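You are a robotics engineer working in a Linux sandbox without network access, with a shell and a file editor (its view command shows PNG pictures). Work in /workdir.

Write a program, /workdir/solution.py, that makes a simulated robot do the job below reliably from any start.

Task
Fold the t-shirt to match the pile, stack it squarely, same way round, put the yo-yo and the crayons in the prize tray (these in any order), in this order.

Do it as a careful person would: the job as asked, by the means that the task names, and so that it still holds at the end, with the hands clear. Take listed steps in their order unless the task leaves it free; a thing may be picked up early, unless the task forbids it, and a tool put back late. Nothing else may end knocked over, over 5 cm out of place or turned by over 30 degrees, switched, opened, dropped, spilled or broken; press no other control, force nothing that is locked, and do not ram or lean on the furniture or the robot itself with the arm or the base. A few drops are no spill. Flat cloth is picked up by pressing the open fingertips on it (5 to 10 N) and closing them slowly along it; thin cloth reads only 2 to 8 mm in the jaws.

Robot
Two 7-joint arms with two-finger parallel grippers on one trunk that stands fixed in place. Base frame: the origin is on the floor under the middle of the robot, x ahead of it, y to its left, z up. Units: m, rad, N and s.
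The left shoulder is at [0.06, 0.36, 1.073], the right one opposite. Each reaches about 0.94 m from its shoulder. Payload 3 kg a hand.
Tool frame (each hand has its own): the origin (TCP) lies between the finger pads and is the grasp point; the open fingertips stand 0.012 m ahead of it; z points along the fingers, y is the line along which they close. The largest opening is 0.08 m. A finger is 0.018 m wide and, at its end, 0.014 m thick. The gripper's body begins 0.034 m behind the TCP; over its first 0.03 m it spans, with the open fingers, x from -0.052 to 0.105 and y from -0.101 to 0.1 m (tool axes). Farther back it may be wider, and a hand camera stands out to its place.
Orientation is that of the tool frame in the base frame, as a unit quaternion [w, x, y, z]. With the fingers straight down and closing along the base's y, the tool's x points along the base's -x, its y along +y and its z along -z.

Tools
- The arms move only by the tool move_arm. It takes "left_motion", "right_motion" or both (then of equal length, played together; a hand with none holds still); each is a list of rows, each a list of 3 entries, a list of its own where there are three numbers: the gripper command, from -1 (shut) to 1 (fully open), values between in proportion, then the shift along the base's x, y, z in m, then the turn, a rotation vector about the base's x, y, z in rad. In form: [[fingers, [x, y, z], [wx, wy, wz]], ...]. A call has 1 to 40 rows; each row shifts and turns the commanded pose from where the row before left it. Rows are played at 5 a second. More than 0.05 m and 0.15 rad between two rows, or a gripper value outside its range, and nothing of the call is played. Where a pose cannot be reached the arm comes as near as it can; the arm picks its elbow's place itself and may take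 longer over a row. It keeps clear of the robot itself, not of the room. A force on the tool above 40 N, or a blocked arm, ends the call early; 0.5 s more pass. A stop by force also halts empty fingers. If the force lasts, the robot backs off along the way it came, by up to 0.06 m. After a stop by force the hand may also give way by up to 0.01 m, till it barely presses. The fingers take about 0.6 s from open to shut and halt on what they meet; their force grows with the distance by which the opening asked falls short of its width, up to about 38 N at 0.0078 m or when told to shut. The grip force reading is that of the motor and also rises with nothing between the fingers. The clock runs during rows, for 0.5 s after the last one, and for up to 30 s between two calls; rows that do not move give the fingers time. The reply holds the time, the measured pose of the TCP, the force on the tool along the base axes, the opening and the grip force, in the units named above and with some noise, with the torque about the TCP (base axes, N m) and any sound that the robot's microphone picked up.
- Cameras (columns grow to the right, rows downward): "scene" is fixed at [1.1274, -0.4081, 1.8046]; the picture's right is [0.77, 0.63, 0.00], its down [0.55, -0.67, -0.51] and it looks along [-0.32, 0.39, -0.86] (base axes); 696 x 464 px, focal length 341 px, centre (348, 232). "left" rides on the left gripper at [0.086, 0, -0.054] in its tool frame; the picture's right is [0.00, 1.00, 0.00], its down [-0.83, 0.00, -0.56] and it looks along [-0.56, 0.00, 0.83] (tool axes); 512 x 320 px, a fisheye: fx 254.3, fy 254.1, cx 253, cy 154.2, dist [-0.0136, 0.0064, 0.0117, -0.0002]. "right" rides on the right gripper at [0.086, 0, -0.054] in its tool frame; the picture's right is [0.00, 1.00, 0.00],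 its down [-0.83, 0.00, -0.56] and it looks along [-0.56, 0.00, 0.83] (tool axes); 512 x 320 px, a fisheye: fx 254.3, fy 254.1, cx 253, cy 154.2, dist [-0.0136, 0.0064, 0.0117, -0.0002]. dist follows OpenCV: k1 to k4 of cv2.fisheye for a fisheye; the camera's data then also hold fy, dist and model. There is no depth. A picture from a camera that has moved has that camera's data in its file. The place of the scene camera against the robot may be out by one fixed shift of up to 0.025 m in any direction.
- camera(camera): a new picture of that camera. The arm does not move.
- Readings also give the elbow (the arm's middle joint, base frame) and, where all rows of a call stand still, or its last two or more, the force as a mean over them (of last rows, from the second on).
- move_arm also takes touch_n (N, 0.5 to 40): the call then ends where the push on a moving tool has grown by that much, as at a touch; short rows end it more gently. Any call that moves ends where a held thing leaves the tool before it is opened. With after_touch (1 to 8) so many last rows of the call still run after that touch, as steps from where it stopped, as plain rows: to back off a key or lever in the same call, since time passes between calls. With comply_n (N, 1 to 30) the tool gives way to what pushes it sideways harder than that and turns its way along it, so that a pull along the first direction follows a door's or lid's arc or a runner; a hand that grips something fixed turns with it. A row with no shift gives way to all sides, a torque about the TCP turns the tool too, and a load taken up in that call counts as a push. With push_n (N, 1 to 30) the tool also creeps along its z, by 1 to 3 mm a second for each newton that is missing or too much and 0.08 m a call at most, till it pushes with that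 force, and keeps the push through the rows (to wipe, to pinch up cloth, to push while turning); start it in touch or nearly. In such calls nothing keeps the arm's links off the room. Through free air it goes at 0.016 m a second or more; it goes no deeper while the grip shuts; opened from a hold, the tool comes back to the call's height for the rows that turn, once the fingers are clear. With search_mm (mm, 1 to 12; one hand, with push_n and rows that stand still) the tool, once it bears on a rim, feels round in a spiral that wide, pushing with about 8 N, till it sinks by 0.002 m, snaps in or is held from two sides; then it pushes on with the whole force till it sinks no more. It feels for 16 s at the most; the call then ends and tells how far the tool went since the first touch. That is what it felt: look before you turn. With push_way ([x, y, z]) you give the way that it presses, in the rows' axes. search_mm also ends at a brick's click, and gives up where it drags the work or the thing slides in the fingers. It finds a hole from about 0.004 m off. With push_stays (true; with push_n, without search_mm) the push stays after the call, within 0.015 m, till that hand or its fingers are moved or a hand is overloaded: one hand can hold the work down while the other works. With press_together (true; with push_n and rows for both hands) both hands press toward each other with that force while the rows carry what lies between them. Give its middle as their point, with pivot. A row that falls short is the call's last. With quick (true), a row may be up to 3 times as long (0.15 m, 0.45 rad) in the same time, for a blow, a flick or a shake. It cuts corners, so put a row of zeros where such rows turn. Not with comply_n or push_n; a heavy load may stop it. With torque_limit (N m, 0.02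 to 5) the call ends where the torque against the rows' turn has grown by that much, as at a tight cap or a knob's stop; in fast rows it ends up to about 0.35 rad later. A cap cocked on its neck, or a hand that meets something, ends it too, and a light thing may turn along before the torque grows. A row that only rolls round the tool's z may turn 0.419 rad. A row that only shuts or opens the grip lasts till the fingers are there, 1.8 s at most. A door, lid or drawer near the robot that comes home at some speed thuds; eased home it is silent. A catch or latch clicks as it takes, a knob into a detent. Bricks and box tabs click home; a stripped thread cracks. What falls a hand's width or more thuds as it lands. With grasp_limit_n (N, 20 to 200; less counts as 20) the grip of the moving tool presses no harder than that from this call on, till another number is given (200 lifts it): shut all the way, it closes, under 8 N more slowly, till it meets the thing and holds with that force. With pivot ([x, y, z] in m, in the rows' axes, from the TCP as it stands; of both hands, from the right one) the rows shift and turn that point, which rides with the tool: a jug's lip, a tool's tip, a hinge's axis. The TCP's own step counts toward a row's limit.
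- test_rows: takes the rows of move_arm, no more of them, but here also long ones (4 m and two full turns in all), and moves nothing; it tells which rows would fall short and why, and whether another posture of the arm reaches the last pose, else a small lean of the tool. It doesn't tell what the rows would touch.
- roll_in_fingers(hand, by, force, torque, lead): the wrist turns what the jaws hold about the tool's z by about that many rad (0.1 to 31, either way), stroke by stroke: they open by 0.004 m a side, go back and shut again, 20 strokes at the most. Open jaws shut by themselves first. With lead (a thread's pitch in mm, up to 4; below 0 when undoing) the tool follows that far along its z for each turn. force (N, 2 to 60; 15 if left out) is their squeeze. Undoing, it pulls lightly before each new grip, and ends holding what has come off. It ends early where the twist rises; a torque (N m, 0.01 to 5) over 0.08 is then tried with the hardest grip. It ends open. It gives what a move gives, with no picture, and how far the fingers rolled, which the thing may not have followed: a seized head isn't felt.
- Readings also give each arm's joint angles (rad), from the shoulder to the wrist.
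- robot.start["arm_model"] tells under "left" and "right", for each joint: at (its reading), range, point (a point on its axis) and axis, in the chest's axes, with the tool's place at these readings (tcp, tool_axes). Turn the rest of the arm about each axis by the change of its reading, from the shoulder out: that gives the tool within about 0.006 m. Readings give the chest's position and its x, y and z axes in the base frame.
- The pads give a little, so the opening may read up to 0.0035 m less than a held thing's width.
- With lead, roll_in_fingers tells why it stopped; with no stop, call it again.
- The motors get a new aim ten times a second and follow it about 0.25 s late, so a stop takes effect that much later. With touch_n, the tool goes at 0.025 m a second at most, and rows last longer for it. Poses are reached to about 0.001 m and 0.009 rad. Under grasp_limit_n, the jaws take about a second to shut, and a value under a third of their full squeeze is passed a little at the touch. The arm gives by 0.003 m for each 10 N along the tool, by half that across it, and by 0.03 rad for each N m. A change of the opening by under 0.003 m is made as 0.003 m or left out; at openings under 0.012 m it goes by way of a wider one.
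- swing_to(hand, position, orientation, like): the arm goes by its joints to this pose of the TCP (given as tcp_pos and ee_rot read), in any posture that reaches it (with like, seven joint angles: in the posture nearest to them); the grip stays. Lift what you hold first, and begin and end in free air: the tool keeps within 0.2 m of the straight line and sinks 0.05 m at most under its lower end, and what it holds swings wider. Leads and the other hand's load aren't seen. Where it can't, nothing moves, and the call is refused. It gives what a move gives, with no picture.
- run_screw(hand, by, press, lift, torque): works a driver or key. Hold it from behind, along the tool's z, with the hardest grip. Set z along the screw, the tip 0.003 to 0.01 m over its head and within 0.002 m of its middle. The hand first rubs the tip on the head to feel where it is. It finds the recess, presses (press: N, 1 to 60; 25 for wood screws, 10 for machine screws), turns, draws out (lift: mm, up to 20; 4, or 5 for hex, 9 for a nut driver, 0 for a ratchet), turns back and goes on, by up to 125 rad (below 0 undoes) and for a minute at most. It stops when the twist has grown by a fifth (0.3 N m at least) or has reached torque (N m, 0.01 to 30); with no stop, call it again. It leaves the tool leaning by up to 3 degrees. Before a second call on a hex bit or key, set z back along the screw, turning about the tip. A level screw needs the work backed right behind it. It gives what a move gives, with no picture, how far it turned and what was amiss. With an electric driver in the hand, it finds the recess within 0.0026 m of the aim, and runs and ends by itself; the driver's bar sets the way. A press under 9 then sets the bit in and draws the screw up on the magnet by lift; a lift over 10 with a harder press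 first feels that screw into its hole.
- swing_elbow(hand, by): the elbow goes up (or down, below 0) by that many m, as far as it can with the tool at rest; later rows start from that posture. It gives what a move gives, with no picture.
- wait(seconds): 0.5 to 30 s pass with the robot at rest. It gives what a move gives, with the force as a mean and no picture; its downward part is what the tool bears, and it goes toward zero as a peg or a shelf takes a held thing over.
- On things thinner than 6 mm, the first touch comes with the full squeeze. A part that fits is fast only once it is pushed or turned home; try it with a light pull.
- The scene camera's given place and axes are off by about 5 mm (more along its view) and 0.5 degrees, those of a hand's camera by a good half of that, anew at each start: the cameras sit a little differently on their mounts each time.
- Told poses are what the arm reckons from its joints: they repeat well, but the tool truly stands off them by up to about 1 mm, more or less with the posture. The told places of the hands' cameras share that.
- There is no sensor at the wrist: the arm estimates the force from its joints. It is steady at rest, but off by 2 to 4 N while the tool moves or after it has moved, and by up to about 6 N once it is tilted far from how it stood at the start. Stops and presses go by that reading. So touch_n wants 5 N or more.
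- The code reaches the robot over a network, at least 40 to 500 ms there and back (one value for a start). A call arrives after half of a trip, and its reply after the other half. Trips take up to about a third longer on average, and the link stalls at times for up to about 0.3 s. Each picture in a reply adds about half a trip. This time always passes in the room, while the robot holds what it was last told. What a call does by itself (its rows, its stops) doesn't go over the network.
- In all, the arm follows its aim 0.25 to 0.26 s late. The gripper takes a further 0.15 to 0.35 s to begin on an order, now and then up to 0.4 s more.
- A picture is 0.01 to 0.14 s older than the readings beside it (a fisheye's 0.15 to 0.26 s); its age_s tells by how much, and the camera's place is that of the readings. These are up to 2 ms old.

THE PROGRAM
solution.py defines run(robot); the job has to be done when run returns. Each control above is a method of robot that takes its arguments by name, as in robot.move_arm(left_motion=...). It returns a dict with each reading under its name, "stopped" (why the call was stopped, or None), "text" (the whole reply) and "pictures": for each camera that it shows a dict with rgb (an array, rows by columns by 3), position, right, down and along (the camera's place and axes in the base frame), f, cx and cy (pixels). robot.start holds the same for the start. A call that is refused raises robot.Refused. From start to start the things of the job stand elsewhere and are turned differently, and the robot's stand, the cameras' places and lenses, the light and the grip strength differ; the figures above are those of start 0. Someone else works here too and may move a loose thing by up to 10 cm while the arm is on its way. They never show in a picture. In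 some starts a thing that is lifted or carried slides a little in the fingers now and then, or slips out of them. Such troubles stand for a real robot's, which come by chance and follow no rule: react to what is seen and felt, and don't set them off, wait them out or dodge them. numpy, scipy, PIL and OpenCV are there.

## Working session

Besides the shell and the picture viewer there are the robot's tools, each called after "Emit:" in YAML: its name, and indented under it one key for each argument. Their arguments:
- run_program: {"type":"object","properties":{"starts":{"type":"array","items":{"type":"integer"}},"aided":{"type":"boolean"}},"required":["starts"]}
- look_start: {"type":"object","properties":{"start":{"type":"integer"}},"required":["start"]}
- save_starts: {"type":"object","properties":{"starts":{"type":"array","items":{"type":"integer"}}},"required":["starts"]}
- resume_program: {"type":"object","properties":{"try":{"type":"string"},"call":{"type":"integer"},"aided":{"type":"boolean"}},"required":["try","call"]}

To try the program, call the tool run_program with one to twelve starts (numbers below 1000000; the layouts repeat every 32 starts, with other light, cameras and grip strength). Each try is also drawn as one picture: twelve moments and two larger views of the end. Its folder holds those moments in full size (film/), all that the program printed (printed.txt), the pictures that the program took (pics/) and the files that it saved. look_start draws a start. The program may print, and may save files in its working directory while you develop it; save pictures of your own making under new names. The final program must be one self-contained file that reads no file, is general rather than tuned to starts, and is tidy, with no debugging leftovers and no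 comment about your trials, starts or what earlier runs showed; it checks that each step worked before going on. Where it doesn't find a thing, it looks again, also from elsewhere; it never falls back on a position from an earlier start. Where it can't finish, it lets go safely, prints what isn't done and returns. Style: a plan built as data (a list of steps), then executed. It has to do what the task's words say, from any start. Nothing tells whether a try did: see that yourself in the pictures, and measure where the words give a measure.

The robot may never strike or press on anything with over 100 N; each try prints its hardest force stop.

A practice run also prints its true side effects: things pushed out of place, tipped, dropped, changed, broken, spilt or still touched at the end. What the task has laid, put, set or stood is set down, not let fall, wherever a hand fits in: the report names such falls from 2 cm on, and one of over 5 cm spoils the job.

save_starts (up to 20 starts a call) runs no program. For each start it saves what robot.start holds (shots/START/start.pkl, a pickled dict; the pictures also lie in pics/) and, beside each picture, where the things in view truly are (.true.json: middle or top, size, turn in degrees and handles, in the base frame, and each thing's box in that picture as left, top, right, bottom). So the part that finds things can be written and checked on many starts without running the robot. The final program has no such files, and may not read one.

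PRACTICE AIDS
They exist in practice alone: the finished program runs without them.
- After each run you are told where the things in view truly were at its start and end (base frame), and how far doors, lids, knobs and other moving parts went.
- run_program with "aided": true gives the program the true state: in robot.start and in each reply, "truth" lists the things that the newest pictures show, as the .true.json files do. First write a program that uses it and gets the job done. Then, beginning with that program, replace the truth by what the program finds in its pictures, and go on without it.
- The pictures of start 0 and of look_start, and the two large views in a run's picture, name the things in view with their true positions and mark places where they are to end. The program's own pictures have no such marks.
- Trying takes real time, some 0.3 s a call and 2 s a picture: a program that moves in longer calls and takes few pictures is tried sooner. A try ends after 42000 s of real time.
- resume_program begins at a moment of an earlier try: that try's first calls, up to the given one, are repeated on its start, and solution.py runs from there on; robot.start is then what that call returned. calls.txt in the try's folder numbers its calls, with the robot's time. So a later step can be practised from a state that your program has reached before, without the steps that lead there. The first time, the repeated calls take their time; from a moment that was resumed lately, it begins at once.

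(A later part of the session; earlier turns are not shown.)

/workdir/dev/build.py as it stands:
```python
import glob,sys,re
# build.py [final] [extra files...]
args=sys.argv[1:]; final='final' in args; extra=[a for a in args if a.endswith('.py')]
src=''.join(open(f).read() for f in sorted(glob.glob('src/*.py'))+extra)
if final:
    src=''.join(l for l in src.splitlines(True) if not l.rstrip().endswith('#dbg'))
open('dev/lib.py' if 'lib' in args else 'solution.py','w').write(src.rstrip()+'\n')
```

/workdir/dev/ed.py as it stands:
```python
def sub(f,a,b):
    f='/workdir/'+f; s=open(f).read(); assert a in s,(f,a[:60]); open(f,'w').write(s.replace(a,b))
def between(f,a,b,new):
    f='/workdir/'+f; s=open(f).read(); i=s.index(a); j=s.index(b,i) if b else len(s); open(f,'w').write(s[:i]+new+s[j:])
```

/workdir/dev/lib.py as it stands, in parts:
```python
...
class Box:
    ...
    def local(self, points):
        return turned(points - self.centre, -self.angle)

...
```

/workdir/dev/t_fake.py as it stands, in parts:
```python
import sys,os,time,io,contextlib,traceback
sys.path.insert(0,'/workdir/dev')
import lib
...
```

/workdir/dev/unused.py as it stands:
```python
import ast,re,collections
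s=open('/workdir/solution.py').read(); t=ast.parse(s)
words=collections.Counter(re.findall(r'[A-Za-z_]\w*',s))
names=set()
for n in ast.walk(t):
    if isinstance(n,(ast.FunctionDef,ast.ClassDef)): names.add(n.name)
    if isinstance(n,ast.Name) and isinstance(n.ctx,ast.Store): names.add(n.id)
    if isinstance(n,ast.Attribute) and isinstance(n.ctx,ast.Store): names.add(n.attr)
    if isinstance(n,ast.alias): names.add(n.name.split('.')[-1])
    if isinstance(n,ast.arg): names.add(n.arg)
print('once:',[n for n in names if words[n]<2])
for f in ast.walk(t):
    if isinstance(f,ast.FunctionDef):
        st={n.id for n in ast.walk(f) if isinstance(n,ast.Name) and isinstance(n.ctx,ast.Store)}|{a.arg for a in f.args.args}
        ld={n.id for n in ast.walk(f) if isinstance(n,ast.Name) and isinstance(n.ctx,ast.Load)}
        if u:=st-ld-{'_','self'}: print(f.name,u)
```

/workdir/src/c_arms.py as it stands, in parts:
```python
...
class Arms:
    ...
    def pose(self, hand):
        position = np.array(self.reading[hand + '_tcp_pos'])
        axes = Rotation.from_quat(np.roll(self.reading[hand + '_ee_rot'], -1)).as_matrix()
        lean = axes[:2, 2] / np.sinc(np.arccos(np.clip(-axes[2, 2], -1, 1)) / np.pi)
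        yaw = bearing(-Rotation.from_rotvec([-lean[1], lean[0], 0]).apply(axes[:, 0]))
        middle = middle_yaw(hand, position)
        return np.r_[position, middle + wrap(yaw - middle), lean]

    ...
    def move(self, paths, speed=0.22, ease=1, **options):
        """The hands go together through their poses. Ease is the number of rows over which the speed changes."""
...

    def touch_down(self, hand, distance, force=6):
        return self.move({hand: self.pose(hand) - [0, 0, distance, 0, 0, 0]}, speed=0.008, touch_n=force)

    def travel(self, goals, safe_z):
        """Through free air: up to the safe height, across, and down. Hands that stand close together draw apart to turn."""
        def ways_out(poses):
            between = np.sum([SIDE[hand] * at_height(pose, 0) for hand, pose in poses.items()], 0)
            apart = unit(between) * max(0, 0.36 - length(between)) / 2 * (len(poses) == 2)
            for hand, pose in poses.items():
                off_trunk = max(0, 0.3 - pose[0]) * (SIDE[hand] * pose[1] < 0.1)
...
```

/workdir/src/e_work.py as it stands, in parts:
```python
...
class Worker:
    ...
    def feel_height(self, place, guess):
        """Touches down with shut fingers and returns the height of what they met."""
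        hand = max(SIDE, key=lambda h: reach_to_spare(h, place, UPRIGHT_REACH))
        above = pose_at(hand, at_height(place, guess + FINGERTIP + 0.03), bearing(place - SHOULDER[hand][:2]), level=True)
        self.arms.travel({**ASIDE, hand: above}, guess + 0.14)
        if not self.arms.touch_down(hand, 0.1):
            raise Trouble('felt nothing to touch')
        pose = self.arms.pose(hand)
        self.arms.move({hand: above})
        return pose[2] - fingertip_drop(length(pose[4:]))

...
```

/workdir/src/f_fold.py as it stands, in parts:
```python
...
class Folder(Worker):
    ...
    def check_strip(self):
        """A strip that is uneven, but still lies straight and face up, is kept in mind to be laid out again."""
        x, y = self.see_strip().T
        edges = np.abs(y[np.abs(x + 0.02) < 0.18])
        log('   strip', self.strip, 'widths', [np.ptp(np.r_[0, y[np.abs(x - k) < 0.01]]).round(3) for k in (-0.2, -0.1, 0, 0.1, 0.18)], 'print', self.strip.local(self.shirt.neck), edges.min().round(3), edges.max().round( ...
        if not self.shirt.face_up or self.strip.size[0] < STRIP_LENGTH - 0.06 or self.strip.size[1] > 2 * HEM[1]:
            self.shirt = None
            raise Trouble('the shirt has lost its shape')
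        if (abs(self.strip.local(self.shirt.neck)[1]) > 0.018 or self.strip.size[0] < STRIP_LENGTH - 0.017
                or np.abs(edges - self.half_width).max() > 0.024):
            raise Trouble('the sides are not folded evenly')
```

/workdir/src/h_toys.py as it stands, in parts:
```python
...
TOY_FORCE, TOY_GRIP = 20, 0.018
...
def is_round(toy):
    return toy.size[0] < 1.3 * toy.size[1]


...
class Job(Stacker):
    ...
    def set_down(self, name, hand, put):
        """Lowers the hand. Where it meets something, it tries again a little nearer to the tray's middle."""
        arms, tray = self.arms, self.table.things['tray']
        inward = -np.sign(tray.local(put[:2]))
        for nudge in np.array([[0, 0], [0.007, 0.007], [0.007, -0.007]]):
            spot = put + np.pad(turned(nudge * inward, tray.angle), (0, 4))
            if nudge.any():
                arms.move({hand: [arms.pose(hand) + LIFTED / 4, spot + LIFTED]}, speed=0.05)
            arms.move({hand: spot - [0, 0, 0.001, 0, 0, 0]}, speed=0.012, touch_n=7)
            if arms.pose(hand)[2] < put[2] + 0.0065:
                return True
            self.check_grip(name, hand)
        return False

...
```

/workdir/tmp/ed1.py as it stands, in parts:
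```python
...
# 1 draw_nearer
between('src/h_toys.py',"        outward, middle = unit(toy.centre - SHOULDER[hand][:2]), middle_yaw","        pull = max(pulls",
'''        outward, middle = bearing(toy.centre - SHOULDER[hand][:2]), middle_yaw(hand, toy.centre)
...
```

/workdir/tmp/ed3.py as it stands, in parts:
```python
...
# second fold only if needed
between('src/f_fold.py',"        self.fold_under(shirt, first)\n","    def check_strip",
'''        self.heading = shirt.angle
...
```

```bash
cd /workdir && cat > /tmp/e1.py <<'EOF'
import sys; sys.path.insert(0,'/workdir/dev')
from ed import *
sub('src/c_arms.py','''    def touch_down(self, hand, distance, force=6):
        return self.move({hand: self.pose(hand) - [0, 0, distance, 0, 0, 0]}, speed=0.008, touch_n=force)
''','''    def touch_down(self, hand, distance, force=6):
        """Lowers the hand and returns whether it met something. One stop may be noise, so it takes two at the same height."""
        lowest, last = self.pose(hand) - [0, 0, distance, 0, 0, 0], np.inf
        while self.move({hand: lowest}, speed=0.008, touch_n=force):
            if last - self.pose(hand)[2] < 0.002:
                return True
            last = self.pose(hand)[2]
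        return False
''')
sub('src/e_work.py','Touches down with shut fingers and','Touches down with the fingertips and')
sub('src/h_toys.py','''        inward = -np.sign(tray.local(put[:2]))
''','''        inward = -np.sign(tray.local(put[:2]))
        low_enough = max(put[2] + 0.0065, self.table.z + TOY_GRIP + 0.016 * is_round(self.table.things[name]))
''')
sub('src/h_toys.py','if arms.pose(hand)[2] < put[2] + 0.0065:','if arms.pose(hand)[2] < low_enough:')
EOF
python3 /tmp/e1.py; grep -h "touch_down" runs/042_start*/log.txt | cut -c1-200 | head -50; cat dev/t_fake.py | head -150
```

```text
 10 touch_down t=28.3 r=25 r [ 0.66  -0.12   0.752  0.38  -0.004 -0.003] F[-1.9, 1.4, -0.1] w79.9 q[ 0.5  0.8 -0.1  1.8  0.1  0.6 -0.1] stopped in row 25 (right hand): the force on the tool changed by
 13 touch_down t=42.0 r=35 r [ 0.613 -0.443  0.793 -0.148 -0.002 -0.004] F[-0.2, -0.9, 0.9] w79.9 q[ 0.1  0.5 -0.3  2.2  0.3  0.5 -0.2] stopped in row 33 (right hand): the force on the tool changed by
 35 touch_down t=106.8 r=178 l [ 0.898  0.177  0.756 -3.306  0.693 -0.114] F[0.9, 1.3, 3.7] w0.0 q[ 0.   1.4  0.3  0.9 -0.9  0.2 -2.5]  
220 touch_down t=665.6 r=2126 l [ 0.778  0.311  0.754 -0.767  0.002 -0.001] F[-0.1, -1.3, 1.6] w0.0 q[-0.1  1.   0.2  1.4 -0.2  0.8 -0.6]  
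234 touch_down t=705.7 r=2156 l [ 0.797  0.329  0.754 -0.778  0.002  0.004] F[0.5, -0.6, 1.2] w0.0 q[-0.1  1.   0.2  1.3 -0.3  0.8 -0.6]  
  9 touch_down t=24.0 r=22 l [ 0.602  0.08   0.751 -0.474  0.     0.   ] F[0.0, -0.6, 0.7] w80.0 q[ 0.1  0.7  0.3  1.9 -0.4  0.5  0.3] stopped in row 29 (left hand): the force on the tool changed by a
 12 touch_down t=38.9 r=35 r [ 0.597 -0.33   0.79   0.052 -0.002  0.006] F[-0.7, -0.1, -0.1] w80.0 q[ 0.3  0.5 -0.2  2.2  0.2  0.4 -0.2] stopped in row 35 (right hand): the force on the tool changed b
  9 touch_down t=19.3 r=20 r [ 0.58  -0.141  0.792  0.394 -0.     0.002] F[0.6, 2.4, -0.6] w80.0 q[ 0.5  0.5 -0.1  2.1  0.1  0.5 -0.1] stopped in row 8 (right hand): the force on the tool changed by a
 12 touch_down t=34.1 r=31 r [ 0.535 -0.515  0.818 -0.313 -0.    -0.002] F[0.5, 1.5, -0.4] w80.0 q[ 0.1  0.4 -0.4  2.4  0.3  0.4 -0.2]  
 13 touch_down t=37.9 r=34 r [ 0.535 -0.515  0.799 -0.313  0.     0.   ] F[-0.2, -0.4, 2.1] w80.0 q[ 0.1  0.4 -0.3  2.4  0.4  0.4 -0.3] stopped in row 15 (right hand): the force on the tool changed by
  9 touch_down t=23.1 r=23 r [ 0.56  -0.279  0.759  0.156 -0.002 -0.   ] F[-0.4, -0.1, -0.2] w79.9 q[ 0.1  0.5  0.   2.3 -0.1  0.3  0.1] stopped in row 29 (right hand): the force on the tool changed b
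 12 touch_down t=37.0 r=35 r [ 0.419 -0.636  0.799 -0.654  0.     0.   ] F[-0.8, -1.9, 2.1] w79.9 q[-0.4  0.3 -0.2  2.5  0.2  0.3 -0.2] stopped in row 35 (right hand): the force on the tool changed by
  9 touch_down t=21.8 r=21 r [ 0.5   -0.081  0.747  0.566  0.003  0.003] F[0.5, 0.3, 0.9] w79.9 q[ 0.4  0.6  0.1  2.3 -0.2  0.3  0.1] stopped in row 27 (right hand): the force on the tool changed by a
 12 touch_down t=34.8 r=32 r [ 0.542 -0.361  0.787  0.002  0.    -0.002] F[-0.1, 0.7, 2.2] w79.9 q[ 0.   0.4 -0.   2.4  0.   0.3 -0. ] stopped in row 34 (right hand): the force on the tool changed by 
  9 touch_down t=21.8 r=21 r [ 0.54  -0.08   0.759  0.53   0.005  0.004] F[-0.2, 1.9, 0.8] w80.0 q[ 0.4  0.6  0.1  2.2 -0.2  0.4  0.1] stopped in row 23 (right hand): the force on the tool changed by 
 12 touch_down t=35.0 r=34 r [ 0.589 -0.442  0.8   -0.156  0.004  0.002] F[-0.3, 0.9, 0.7] w80.0 q[-0.1  0.5 -0.1  2.3  0.1  0.4 -0.1] stopped in row 32 (right hand): the force on the tool changed by 
161 touch_down t=433.5 r=1609 l [ 0.66  -0.112  0.761 -0.516 -0.002  0.001] F[-1.0, -0.1, 0.5] w0.0 q[ 0.5  1.1  0.3  1.1 -0.3  0.9  0.3]  
 10 touch_down t=29.0 r=26 r [ 0.58  -0.06   0.762  0.52   0.004  0.001] F[0.4, 0.0, 1.7] w79.9 q[ 0.4  0.7  0.1  2.  -0.1  0.5  0.1] stopped in row 30 (right hand): the force on the tool changed by a
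 13 touch_down t=43.0 r=37 r [ 0.549 -0.44   0.803 -0.158 -0.002  0.004] F[-1.6, -1.8, 0.7] w79.9 q[-0.   0.4 -0.1  2.4  0.1  0.4 -0.1] stopped in row 33 (right hand): the force on the tool changed by
  9 touch_down t=22.3 r=22 r [ 0.481 -0.059  0.759  0.624  0.001  0.003] F[0.0, -3.1, 0.5] w80.1 q[ 0.5  0.5  0.1  2.3 -0.2  0.3  0.2] stopped in row 32 (right hand): the force on the tool changed by 
 12 touch_down t=35.2 r=36 r [ 0.528 -0.337  0.799  0.052  0.    -0.002] F[-0.8, -3.7, 0.9] w79.8 q[ 0.1  0.3 -0.   2.5  0.   0.3 -0. ] stopped in row 34 (right hand): the force on the tool changed by
  9 touch_down t=21.1 r=20 r [ 0.58  -0.18   0.761  0.334  0.    -0.002] F[-0.5, 0.8, 1.2] w80.0 q[ 0.4  0.6 -0.   2.2  0.1  0.4 -0. ] stopped in row 24 (right hand): the force on the tool changed by 
 12 touch_down t=34.5 r=31 r [ 0.575 -0.507  0.801 -0.275  0.004  0.001] F[-0.5, 0.5, 2.6] w80.0 q[ 0.   0.5 -0.3  2.3  0.3  0.4 -0.2] stopped in row 35 (right hand): the force on the tool changed by 
  9 touch_down t=20.1 r=20 r [ 0.6   -0.14   0.759  0.387  0.007  0.005] F[-0.3, -1.0, 0.6] w79.9 q[ 0.4  0.6  0.   2.1 -0.   0.4  0. ] stopped in row 23 (right hand): the force on the tool changed by
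 12 touch_down t=33.1 r=30 r [ 0.56  -0.554  0.8   -0.368 -0.004  0.001] F[-1.3, -0.7, 0.2] w79.9 q[-0.1  0.5 -0.2  2.2  0.2  0.4 -0.2] stopped in row 32 (right hand): the force on the tool changed by
140 touch_down t=348.2 r=1664 l [ 0.659 -0.219  0.782 -1.092  0.184 -0.352] F[1.6, 1.5, 2.4] w0.0 q[ 0.6  1.2  0.2  1.1 -0.1  0.5 -0.4] stopped in row 19 (left hand): the force on the tool changed by 
180 touch_down t=473.3 r=1808 r [0.553 0.352 0.773 4.188 0.353 0.609] F[0.9, 0.6, 1.3] w52.6 q[ 0.8  1.3  0.2  1.  -0.2  0.1 -3.2] stopped in row 24 (right hand): the force on the tool changed by as m
193 touch_down t=515.5 r=1840 r [0.581 0.218 0.773 3.265 0.684 0.083] F[0.7, -0.6, 1.4] w0.0 q[ 1.5  1.2 -0.7  1.5  0.2  0.2 -2.2] stopped in row 26 (right hand): the force on the tool changed by as m
  9 touch_down t=21.1 r=21 r [ 0.581 -0.259  0.753  0.188 -0.002 -0.002] F[0.0, -0.8, -0.5] w80.0 q[ 0.1  0.6  0.1  2.2 -0.1  0.3  0.1] stopped in row 30 (right hand): the force on the tool changed by
 12 touch_down t=33.9 r=34 r [ 0.542 -0.539  0.794 -0.354  0.002 -0.   ] F[-0.5, -0.4, 0.5] w80.0 q[-0.2  0.4 -0.1  2.3  0.1  0.4 -0.1] stopped in row 33 (right hand): the force on the tool changed by
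import sys,os,time,io,contextlib,traceback
sys.path.insert(0,'/workdir/dev')
import lib
from lib import *
from fake import Fake
from multiprocessing import Pool
REAL=lib.attempt; from pickle import dump as pickle_dump
def one(st):
    os.chdir('/workdir'); r=Fake(st); d='tmp/f_start%d'%st; os.makedirs(d,exist_ok=True); os.chdir(d); t=time.time(); lib.LOG=open('log.txt','w'); out=io.StringIO()
    for f in os.listdir('.'):
        if f!='log.txt': os.remove(f)
    if len(sys.argv)>4: lib.pickle=type('P',(),{'dump':staticmethod(lambda *a:0)})
    from plot import plot
    def attempt(job,action,real=REAL):
        ok=real(job,action)
        if job.table and 'pile' in job.table.things and not os.path.exists('plot.png') and (not ok or action is Job.fetch_pile):
            plot(job,str(st)); job.arms.robot.Refused; pickle_dump(job,open('job.pkl','wb'))
            if os.environ.get('STOP'): raise SystemExit
        return ok
    lib.attempt=attempt
    try:
        with contextlib.redirect_stdout(out): run(r)
    except SystemExit: pass
    except Exception: out.write(traceback.format_exc()[-700:])
    ok=[r.th['tray'].outside(r.th[n].centre)<-.02 for n in TOYS]; e=r.th['pile'].local(r.xy)
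    return '%d %.0fs sim%.0f %s toys%s off%s %s'%(st,time.time()-t,r.d['clock'],' '.join(r.events),sum(ok),np.round((e.max(0)+e.min(0))/2,3),out.getvalue().strip().replace('\n','|'))
if __name__=='__main__':
    from variants import variants
    S=sorted(v[0] for v in variants().values()) if sys.argv[1]=='all' else list(map(int,sys.argv[1:]))
    if sys.argv[1]=='all': sys.argv+=[0]*4
    cv2.setNumThreads(1)
    with Pool(2) as p:
        for l in p.imap(one,S): print(l,flush=True)
```

```bash
cd /workdir && for d in runs/031_* runs/033_* runs/042_*; do echo "$d: $(grep -h '^trouble' $d/log.txt | cut -c9- | tr '\n' ';' | cut -c1-250)"; done; grep -h "   strip" runs/042_*/log.txt | sed 's/Box(centre=array([^)]*)//' | cut -c1-220
```

```text
runs/031_start212: a move ended early (stopped in row 5 (left hand): the held thing left the tool; the commanded pose is now the measured one);a move ended early (stopped in row 5 (right hand): the held thing left the tool; the commanded pose is now the measured one);
runs/031_start213: a move ended early (None);
runs/031_start214: 
runs/031_start215: the crayons is out of reach;the crayons is out of reach;the crayons is out of reach;the crayons is out of reach;the crayons is out of reach;the crayons is out of reach;the crayons is not in the tray;the crayons is out of reach;the crayons is not in t
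runs/031_start216: 
runs/031_start217: a move ended early (stopped in row 21 (left hand): the held thing left the tool; the commanded pose is now the measured one);
runs/031_start218: 
runs/031_start219: the tray is out of reach;the tray is out of reach;the tray is out of reach;the tray is out of reach;the tray is out of reach;the tray is out of reach;the crayons is not in the tray;the tray is out of reach;the crayons is not in the tray;
runs/031_start220: 
runs/031_start221: a move ended early (stopped in row 4 (left hand): the held thing left the tool; the commanded pose is now the measured one);a move ended early (stopped in row 5 (left hand): the held thing left the tool; the commanded pose is now the measured one);a 
runs/031_start222: 
runs/031_start223: 
runs/033_start219: a move ended early (stopped in row 15 (right hand): the held thing left the tool; the commanded pose is now the measured one);the yo-yo is not between the fingers;the sides are not folded evenly;the cloth is out of reach;the cloth is out of reach;the
runs/033_start224: a move ended early (stopped in row 8 (left hand): the held thing left the tool; the commanded pose is now the measured one);
runs/033_start225: a move ended early (out of reach);a move ended early (out of reach);
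runs/033_start226: the shirt does not lie flat;the shirt does not lie flat;the shirt does not lie flat;the shirt does not lie flat;
runs/033_start227: the yo-yo is not between the fingers;the pile does not slide;the pile is not as it should be;
runs/033_start228: 
runs/033_start229: 
runs/033_start230: the yo-yo is not in the jaws;
runs/033_start231: the fingers did not meet the crayons;
runs/033_start232: the pile does not slide;the pile is out of reach;the pile is out of reach;
runs/033_start233: 
runs/033_start360: 
runs/042_start0: the yo-yo is not between the fingers;a move ended early (stopped in row 4 (left hand): the held thing left the tool; the commanded pose is now the measured one);a move ended early (stopped in row 14 (left hand): the held thing left the tool; the comm
runs/042_start234: 
runs/042_start235: the yo-yo is not between the fingers;the yo-yo is not between the fingers;the yo-yo is not between the fingers;the yo-yo is not between the fingers;the yo-yo is not between the fingers;the right hand holds no cloth;the right hand holds no cloth;the r
runs/042_start236: 
runs/042_start237: 
runs/042_start238: the yo-yo is not in the jaws;
runs/042_start239: the yo-yo is not between the fingers;
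runs/042_start240: not found: pile;not found: pile;
runs/042_start241: 
runs/042_start242: 
runs/042_start243: the crayons is not in the jaws;something is in the way of the yo-yo;a move ended early (stopped in row 14 (right hand): the held thing left the tool; the commanded pose is now the measured one);
runs/042_start244: 
   strip , size=array([0.487, 0.22 ]), angle=np.float64(-1.7732946563447223)) widths [np.float64(0.211), np.float64(0.2), np.float64(0.198), np.float64(0.205), np.float64(0.219)] print [0.262 0.009] 0.097 0.108
   strip , size=array([0.488, 0.215]), angle=np.float64(-1.6475065490366858)) widths [np.float64(0.214), np.float64(0.203), np.float64(0.2), np.float64(0.2), np.float64(0.198)] print [ 0.262 -0.   ] 0.097 0.107
   strip , size=array([0.483, 0.239]), angle=np.float64(-2.1787236046921197)) widths [np.float64(0.232), np.float64(0.212), np.float64(0.203), np.float64(0.207), np.float64(0.215)] print [ 0.259 -0.   ] 0.098 0.117
   strip , size=array([0.486, 0.216]), angle=np.float64(-1.6696411689563113)) widths [np.float64(0.215), np.float64(0.205), np.float64(0.197), np.float64(0.202), np.float64(0.213)] print [ 0.261 -0.   ] 0.093 0.108
   strip , size=array([0.481, 0.209]), angle=np.float64(-1.6632599356080933)) widths [np.float64(0.206), np.float64(0.192), np.float64(0.185), np.float64(0.182), np.float64(0.181)] print [ 0.259 -0.013] 0.086 0.104
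   strip , size=array([0.481, 0.206]), angle=np.float64(-1.700901255505371)) widths [np.float64(0.194), np.float64(0.192), np.float64(0.192), np.float64(0.199), np.float64(0.204)] print [ 0.258 -0.003] 0.094 0.103
   strip , size=array([0.493, 0.223]), angle=np.float64(-1.637097466714207)) widths [np.float64(0.217), np.float64(0.206), np.float64(0.201), np.float64(0.206), np.float64(0.22)] print [ 0.264 -0.001] 0.096 0.11
   strip , size=array([0.488, 0.213]), angle=np.float64(-1.6023720998997093)) widths [np.float64(0.208), np.float64(0.201), np.float64(0.197), np.float64(0.198), np.float64(0.207)] print [0.262 0.   ] 0.094 0.105
   strip , size=array([0.494, 0.216]), angle=np.float64(-1.3262903290514423)) widths [np.float64(0.214), np.float64(0.203), np.float64(0.2), np.float64(0.202), np.float64(0.204)] print [0.265 0.002] 0.098 0.107
   strip , size=array([0.484, 0.212]), angle=np.float64(-1.780743794052378)) widths [np.float64(0.21), np.float64(0.204), np.float64(0.196), np.float64(0.197), np.float64(0.209)] print [0.26  0.009] 0.093 0.106
```

```bash
cd /workdir && cat > /tmp/e2.py <<'EOF'
import sys; sys.path.insert(0,'/workdir/dev')
from ed import *
sub('src/f_fold.py','''                or np.abs(edges - self.half_width).max() > 0.024):''','''                or np.abs(edges - self.half_width).max() > 0.024 or self.strip.size[1] > 2 * self.half_width + 0.037):''')
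EOF
python3 /tmp/e2.py; python3 dev/build.py final; python3 dev/unused.py; wc -l solution.py; awk 'length>120{c++} END{print c}' solution.py; awk 'length>125{print NR": "$0}' solution.py
```

```text
once: ['numpy']
on_table {'rim'}
1689 solution.py
72
468:         track = np.concatenate([track[:1]] + [np.linspace(*ends, int(size) + 2)[1:] for *ends, size in zip(track, track[1:], sizes)])
487:         """Lowers the hand and returns whether it met something. One stop may be noise, so it takes two at the same height."""
508:         """Brings the elbow back over the line from shoulder to hand if it has wandered off. The hand has to be in free air."""
589:         gaps = [box.outside(points) - 0.02 * (name == 'pile') for name, box in self.things.items() if name != 'shirt' and name not in ignore]
622:                 misfit += (1.5 if reach == RAISED_REACH else 5) * np.maximum(0.01 - spare, 0) + 0.15 * np.maximum(0.07 - spare, 0)
624:                     misfit += (6 if reach == FAR_HAND_REACH else 2) * np.maximum(0.08 - sample(self.from_fixtures, places), 0)
625:                     misfit += sum(0.3 * np.maximum(0.1 - self.things[toy].outside(places), 0) for toy in TOYS if toy not in ignore)
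650:     """The line along which a hand's jaws close, its route from there as rows of [x, y, height, turn], and any lean on the way."""
679:         return np.r_[before + across * (after - before) + turned(offset, across * turn), low + up * (top[2] - low), across * turn]
772:         choices = [(abs(skew) * (1 if free else 0.3), yaw, tilt) for skew in angles_about(0, 1.5, 0.37) for tilt in (0, 0.4, -0.4, -0.7)
773:                    for yaw in yaws_for(hand, grip.route[0], turned(closing, skew)) if free or abs(yaw - self.arms.pose(hand)[3]) < 1.6]
790:             for picks in product(*([p for p in self.postures(hand, grip) if p[0] < most_cost] for hand, grip in grips.items())):
878:         holds = [(hand, [0, 0], LEANING_REACH), (hand, [-hanging - 0.035, 0], UPRIGHT_REACH), ('right', [0, 0], LEANING_REACH),
905:         It trails away from the robot (1) or toward it (-1). The hand at the sleeve has to reach the trailing shoulder afterwards."""
908:         cloth = covering(np.array([[-0.02, 0.28], [-0.02, -0.28], [0.35, -0.1], [0.33, 0.03], [0.2, 0.22]]) * [trail, SIDE[sleeve_hand]])
913:         routes = lay_routes([places[hand] for hand in SIDE], origin + turned(list(ends.values()), angle), [descent(hanging, hanging)] * 2, -trail * way(angle))
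945:         cloth[:, 1] = side * np.minimum(side * cloth[:, 1], np.interp(cloth[:, 0], (HEM[0], 0), (HEM[1] + 0.01, half + 0.025)))
949:                       (hand, [point[0], -side * (SLEEVE[1] + 0.035)], RAISED_REACH), (hand, [WAIST, SIDE[hand] * 0.08], waist_reach)]
955:             along, aside = STRIP_LENGTH / 2 + 0.04 - x * np.sign(x.mean(1))[:, None], half + 0.04 - y * np.sign(y.mean(1))[:, None]
1015:         return -spare, self.plan_spread(places, closings, shirt.middle, sleeve_hand, 1 if (beyond > 0) == shirt.face_up else -1)
1023:         spare = max(min(reach_to_spare(hand, shirt.place(ends[:, 0])).min(), reach_to_spare(OTHER[hand], shirt.place(ends[:, 1])).min())
1146:             for blob in things_in(view, 'cloth', (last.outside(GRID) < (margin if self.home else 0.18)) & clear_of_strip)[:1]:
1148:                 if wholly_seen(hull(blob), view) and (not self.home or 0.75 < blob.sum() * CELL ** 2 / last.size.prod() < 1.3):
1170:         near_corner = max(table.things['pile'].corners(0.05), key=lambda corner: max(reach_to_spare(hand, corner) for hand in SIDE))
1190:                 laid, raised = (centres + turned(FOLD_HOLD * [1, side] + [back, 0], pile.angle + turn) for back in (0, HALF_HANGING + 0.035))
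1192:                 costs += 4 * np.maximum(0.04 - spare, 0) + sum(2 * np.maximum(-reach_to_spare(arm, laid, (0.28, 1)), 0) for arm in SIDE)
1217:             return np.r_[place, self.table.z + 0.002 + fingertip_drop(tilt) + up, yaw + angle - face.angle, tilt * way(angle - slant)]
1227:             if not (overstretch(hand, path[:, :3], path[:, 4:]).max() > slack or np.abs(path[:, 3] - middle_yaw(hand, path)).max() > YAW_PLAY
1281:         route = [np.r_[end + share * (shift + 0.01 * unit(shift)), up, 0] for share, up in ((0, PINCH_HEIGHT), (0, 0.022), (1, 0.022))]
1323:         if sticking_out > 0.02 or off_edges > 0.027 or off_middle > 0.025 or np.abs(self.on_pile.size - pile.size - ROUNDING).max() > 0.026:
1331:         routes = lay_routes(pile.place(self.on_pile.place(points + [self.on_pile.size[0] / 2 - 0.02, 0])), neck + turned(points, angle),
1378:     return way(np.arange(8) * np.pi / 4) * toy.size[1] / 2 if is_round(toy) else along_edges(toy.corners(), 0.02) - toy.centre
1416:         for tilt, short in [*product(np.arange(-0.7, 0.45, 0.1), [0]), *product((-0.7, -0.6, -0.45), [0.25 * toy.size[0] - 0.003])]:
1435:                 fits = cost + misfit(places, np.vstack([turned(rim_of(toy), yaw - take[3]), fingers])) + 0.002 * abs(yaw - take[3])
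1455:             return strain(hand, pose[:3], pose[4:]) + 10 * barred + length(pose[:2] - toy.centre) + 0.1 * length(pose[4:] - 0.7 * way(outward))
1456:         press = min((np.r_[spot, table.z + HEIGHT[name] + fingertip_drop(tilt), middle + wrap(angle + np.pi - middle), tilt * way(angle)]
1498:             costs += self.table.clash(pose, WIDE_OPEN, [name], shifts - [0, 0, 0.01]) + 3 * overstretch(hand, places, pose[4:])
1505:         if abs(self.arms.width(hand) - self.table.things[name].size[1]) > 0.015 or 'left the tool' in self.arms.reading['text']:
1561:                 hogging = np.min(np.interp(room_left(outline), (0, 0.047, 0.06), (0.24, 0.006, 0)) + remote - remote.min(), -1)
1572:             hard_to_take = reach_to_spare(nearest, toy.centre, UPRIGHT_REACH) < 0.08 or self.table.room(toy.centre, [name]) < 0.08
1600:             arms.move({hand: shifted(hand, arms.pose(hand), [0, 0, self.table.z + 0.09 - arms.pose(hand)[2]]) for hand in holding}, speed=0.12)
1632:     clock is past the step's patience (s), the job goes on if the step is not vital; otherwise only those that tidy up follow."""
```

```bash
cd /workdir && cp -r src old/src_035pre && cat > dev/wrap.py <<'EOF'
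"""Wraps code lines over 120 columns in src/*.py, keeping the AST."""
import ast,glob,io,re,tokenize
W=120
RANK={'for':0,'if':1,'else':1,'or':2,'and':3,',':3,'+':5,'-':5,'&':5,'|':5,'<':7,'>':7}
def once(text,skip):
    lines=text.split('\n'); toks=list(tokenize.generate_tokens(io.StringIO(text).readline))
    for n,l in enumerate(lines):
        if len(l)<=W or l.endswith('#dbg') or l in skip: continue
        stack=[];c=[];prev=None;start_depth=None
        for t in toks:
            if t.start[0]>n+1: break
            if t.start[0]==n+1:
                if start_depth is None: start_depth=len(stack)
                if t.string in RANK and t.type in (tokenize.OP,tokenize.NAME) and l[:t.start[1]].strip():
                    if t.string==',' or l[t.end[1]:t.end[1]+1]==' ':
                        cut=t.end[1] if t.string==',' else t.start[1]
                        c.append((len(stack),RANK[t.string],cut,stack[-1] if stack else None))
            if t.type==tokenize.OP and t.string in '([{': stack.append(t.end[1])
            if t.type==tokenize.OP and t.string in ')]}': stack.pop()
        out=[]
        for d,r,cut,col in c:
            a,b=l[:cut].rstrip(),l[cut:].strip()
            if not b: continue
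            if col is None:
                m=re.match(r'(\s*)(if |elif |return |[\w, .\[\]]+ [-+&|]?= )',l)
                if not m or stack or m.end()>cut: continue
                cond=m[2] in('if ','elif ')
                a=a[:m.end()]+'('+a[m.end():]; b=b[:-1]+'):' if cond else b+')'; col=len(m[1])+8 if cond else m.end()+1
            elif re.match(r'\s*if \($',l[:col]): col+=4
            b=' '*col+b
            if len(a)<=W and len(b)<=W: out.append((d*4+r+(len(b.strip())<12)*2,-cut,a,b))
        if not out: print('BY HAND',l.strip()); skip.add(l); continue
        lines[n:n+1]=min(out)[2:]; return '\n'.join(lines)
for f in sorted(glob.glob('/workdir/src/*.py')):
    t0=t=open(f).read(); skip=set()
    while (u:=once(t,skip)): t=u
    assert ast.dump(ast.parse(t))==ast.dump(ast.parse(t0)),f
    open(f,'w').write(t)
EOF
python3 dev/wrap.py; diff -r old/src_035pre src | grep '^>' | cut -c3-
```

```text
BY HAND """Lowers the hand and returns whether it met something. One stop may be noise, so it takes two at the same height."""
BY HAND """Through free air: up to the safe height, across, and down. Hands that stand close together draw apart to turn."""
BY HAND """Brings the elbow back over the line from shoulder to hand if it has wandered off. The hand has to be in free air."""
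BY HAND """The line along which a hand's jaws close, its route from there as rows of [x, y, height, turn], and any lean on the way."""
BY HAND """Routes that lift the cloth till it hangs free and lay it out in the given direction, trailing behind the hands."""
BY HAND """The hands draw apart till they feel the cloth between them. Returns the shifts that leave it just straight."""
BY HAND # Folding a side under, per waypoint: how far inward and how high the hands go, and their share of the way to the fold line.
BY HAND """Lifts the heap by a corner and lays it out long, to the right. The hand keeps hold; returns it and its way."""
BY HAND It trails away from the robot (1) or toward it (-1). The hand at the sleeve has to reach the trailing shoulder afterwards."""
BY HAND """The cost of how far the folded strip would have to be dragged along, or the pile's berth be moved aside."""
BY HAND """Lifts one side by its fold line till the rest of it hangs, and lays it back so that this trails underneath."""
BY HAND # While the halves hang, the fingers point toward each other (a share of it per waypoint); it keeps the sides from flaring.
BY HAND """Presses the fingertips lightly on a toy that cannot be taken where it lies, and slides it toward the robot."""
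BY HAND """Poses low over the table from one place to another, by way of a point that keeps hand and toy off other things."""
BY HAND clock is past the step's patience (s), the job goes on if the step is not vital; otherwise only those that tidy up follow."""
        self.recognised = self.merit(self.neck, self.angle) > (0.25 if expected else 0.4
                                                               if self.print_shows() else 0.55)
        astray = sum(cv2.pointPolygonTest(polygon, p.tolist(), True) < -0.025
                     for p in turned(self.points - neck, -angle))
        track = np.concatenate([track[:1]] + [np.linspace(*ends, int(size) + 2)[1:]
                                              for *ends, size in zip(track, track[1:], sizes)])
        gaps = [box.outside(points) - 0.02 * (name == 'pile')
                for name, box in self.things.items() if name != 'shirt' and name not in ignore]
                misfit += ((1.5 if reach == RAISED_REACH else 5) * np.maximum(0.01 - spare, 0)
                           + 0.15 * np.maximum(0.07 - spare, 0))
                    misfit += (6 if reach == FAR_HAND_REACH
                               else 2) * np.maximum(0.08 - sample(self.from_fixtures, places), 0)
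                    misfit += sum(0.3 * np.maximum(0.1 - self.things[toy].outside(places), 0)
                                  for toy in TOYS if toy not in ignore)
        return np.r_[before + across * (after - before) + turned(offset, across * turn), low + up * (top[2] - low),
                     across * turn]
        above = pose_at(hand, at_height(place, guess + FINGERTIP + 0.03),
                        bearing(place - SHOULDER[hand][:2]), level=True)
        choices = [(abs(skew) * (1 if free else 0.3), yaw, tilt) for skew in angles_about(0, 1.5, 0.37)
                   for tilt in (0, 0.4, -0.4, -0.7)
                   for yaw in yaws_for(hand, grip.route[0], turned(closing, skew))
                   if free or abs(yaw - self.arms.pose(hand)[3]) < 1.6]
            for picks in product(*([p for p in self.postures(hand, grip) if p[0] < most_cost]
                                   for hand, grip in grips.items())):
        arms.travel({**idle, **{hand: shifted(hand, paths[hand][0], [0, 0, 0.05]) for hand in hands}},
                    self.table.z + 0.14)
        self.arms.move({hand: shifted(hand, poses[hand], 0.035 * outward[hand]) for hand in SIDE},
                       speed=0.012, touch_n=5)
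        hand = ('right' if reach_to_spare('right', corner.grip) > min(0.02, reach_to_spare('left', corner.grip))
                else 'left')
        holds = [(hand, [0, 0], LEANING_REACH), (hand, [-hanging - 0.035, 0], UPRIGHT_REACH),
                 ('right', [0, 0], LEANING_REACH),
        _, goal, heading = self.table.best_site(cloth, holds, angles_about(self.table_axis() + np.pi, 0.6),
                                                shirt.middle)
        cloth = covering(np.array([[-0.02, 0.28], [-0.02, -0.28], [0.35, -0.1], [0.33, 0.03],
                                   [0.2, 0.22]]) * [trail, SIDE[sleeve_hand]])
        routes = lay_routes([places[hand] for hand in SIDE], origin + turned(list(ends.values()), angle),
                            [descent(hanging, hanging)] * 2, -trail * way(angle))
        cloth[:, 1] = side * np.minimum(side * cloth[:, 1],
                                        np.interp(cloth[:, 0], (HEM[0], 0), (HEM[1] + 0.01, half + 0.025)))
                      (hand, [point[0], -side * (SLEEVE[1] + 0.035)], RAISED_REACH),
                      (hand, [WAIST, SIDE[hand] * 0.08], waist_reach)]
            x, y = np.moveaxis(turned(along_edges(self.berth.corners(), 0.04) - necks[:, None], -angle) - [WAIST, 0],
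                               -1, 0)
            along, aside = (STRIP_LENGTH / 2 + 0.04 - x * np.sign(x.mean(1))[:, None],
                            half + 0.04 - y * np.sign(y.mean(1))[:, None])
            along, aside = (np.max(need * (other > 0.02), 1, initial=0)
                            for need, other in ((along, aside), (aside, along)))
                routes = lay_routes(places, neck + turned(points, angle) - direction * PINCH_GAP / 2,
                                    descents, direction)
        beyond = (shirt.neck - corners['left'].place) @ turned(corners['right'].place - corners['left'].place,
                                                               np.pi / 2)
        return -spare, self.plan_spread(places, closings, shirt.middle, sleeve_hand, 1
                                        if (beyond > 0) == shirt.face_up else -1)
        spare = max(min(reach_to_spare(hand, shirt.place(ends[:, 0])).min(),
                        reach_to_spare(OTHER[hand], shirt.place(ends[:, 1])).min())
        self.strip = Box.around(shirt.outline,
                                box.angle + np.mean([np.polyfit(x[edge], y[edge], 1)[0] for edge in sides]))
            for blob in things_in(view, 'cloth',
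                                  (last.outside(GRID) < (margin if self.home else 0.18)) & clear_of_strip)[:1]:
                if (wholly_seen(hull(blob), view)
                        and (not self.home or 0.75 < blob.sum() * CELL ** 2 / last.size.prod() < 1.3)):
        near_corner = max(table.things['pile'].corners(0.05),
                          key=lambda corner: max(reach_to_spare(hand, corner) for hand in SIDE))
                laid, raised = (centres + turned(FOLD_HOLD * [1, side] + [back, 0], pile.angle + turn)
                                for back in (0, HALF_HANGING + 0.035))
                spare = np.minimum(reach_to_spare(hand, laid, STACKING_REACH),
                                   reach_to_spare(hand, raised, RAISED_REACH))
                costs += 4 * np.maximum(0.04 - spare, 0) + sum(2 * np.maximum(-reach_to_spare(arm, laid, (0.28, 1)), 0)
                                                               for arm in SIDE)
            return np.r_[place, self.table.z + 0.002 + fingertip_drop(tilt) + up, yaw + angle - face.angle,
                         tilt * way(angle - slant)]
            if not (overstretch(hand, path[:, :3], path[:, 4:]).max() > slack
                    or np.abs(path[:, 3] - middle_yaw(hand, path)).max() > YAW_PLAY
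        edges = [np.median(y[(np.abs(x - waist) < 0.02) & (y * side > 0)]) - side * WAIST_INSET
                 for side in SIDE.values()]
        routes = lay_routes(self.strip.place([[waist, edge] for edge in edges]) + shift,
                            pile.place([hold, hold * [1, -1]]),
            options += [(berth.cost + bother, berth, distance * away)
                        for berth in islice(self.berths(moved), 0, 21, 10)]
        route = [np.r_[end + share * (shift + 0.01 * unit(shift)), up, 0]
                 for share, up in ((0, PINCH_HEIGHT), (0, 0.022), (1, 0.022))]
        sticking_out = max(np.max(y * side) - np.median(side * y[(np.abs(x) < 0.08) & (y * side > 0)])
                           for side in (1, -1))
        if (sticking_out > 0.02 or off_edges > 0.027 or off_middle > 0.025
                or np.abs(self.on_pile.size - pile.size - ROUNDING).max() > 0.026):
        routes = lay_routes(pile.place(self.on_pile.place(points + [self.on_pile.size[0] / 2 - 0.02, 0])),
                            neck + turned(points, angle),
    return (way(np.arange(8) * np.pi / 4) * toy.size[1] / 2 if is_round(toy)
            else along_edges(toy.corners(), 0.02) - toy.centre)
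        for tilt, short in [*product(np.arange(-0.7, 0.45, 0.1), [0]),
                            *product((-0.7, -0.6, -0.45), [0.25 * toy.size[0] - 0.003])]:
            poses = [np.r_[toy.centre + short * way(yaw), self.table.z + TOY_GRIP, yaw, tilt * way(yaw)]
                     for yaw in yaws]
                fits = (cost + misfit(places, np.vstack([turned(rim_of(toy), yaw - take[3]), fingers]))
                        + 0.002 * abs(yaw - take[3]))
            return (strain(hand, pose[:3], pose[4:]) + 10 * barred + length(pose[:2] - toy.centre)
                    + 0.1 * length(pose[4:] - 0.7 * way(outward)))
        press = min((np.r_[spot, table.z + HEIGHT[name] + fingertip_drop(tilt), middle + wrap(angle + np.pi - middle),
                           tilt * way(angle)]
        pull = max(pulls,
                   key=lambda pull: min(0.06, table.room(toy.centre + np.outer((0.5, 1), pull[:2]), [name]).min())
            costs += (self.table.clash(pose, WIDE_OPEN, [name], shifts - [0, 0, 0.01])
                      + 3 * overstretch(hand, places, pose[4:]))
        if (abs(self.arms.width(hand) - self.table.things[name].size[1]) > 0.015
                or 'left the tool' in self.arms.reading['text']):
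                hogging = np.min(np.interp(room_left(outline), (0, 0.047, 0.06), (0.24, 0.006, 0)) + remote
                                 - remote.min(), -1)
                return ((10 * np.maximum(0.003 - margins, 0) + np.maximum(0.011 - margins, 0)).sum(0)
                        + is_first * hogging)
            hard_to_take = (reach_to_spare(nearest, toy.centre, UPRIGHT_REACH) < 0.08
                            or self.table.room(toy.centre, [name]) < 0.08)
            arms.move({hand: shifted(hand, arms.pose(hand), [0, 0, self.table.z + 0.09 - arms.pose(hand)[2]])
                       for hand in holding}, speed=0.12)
```

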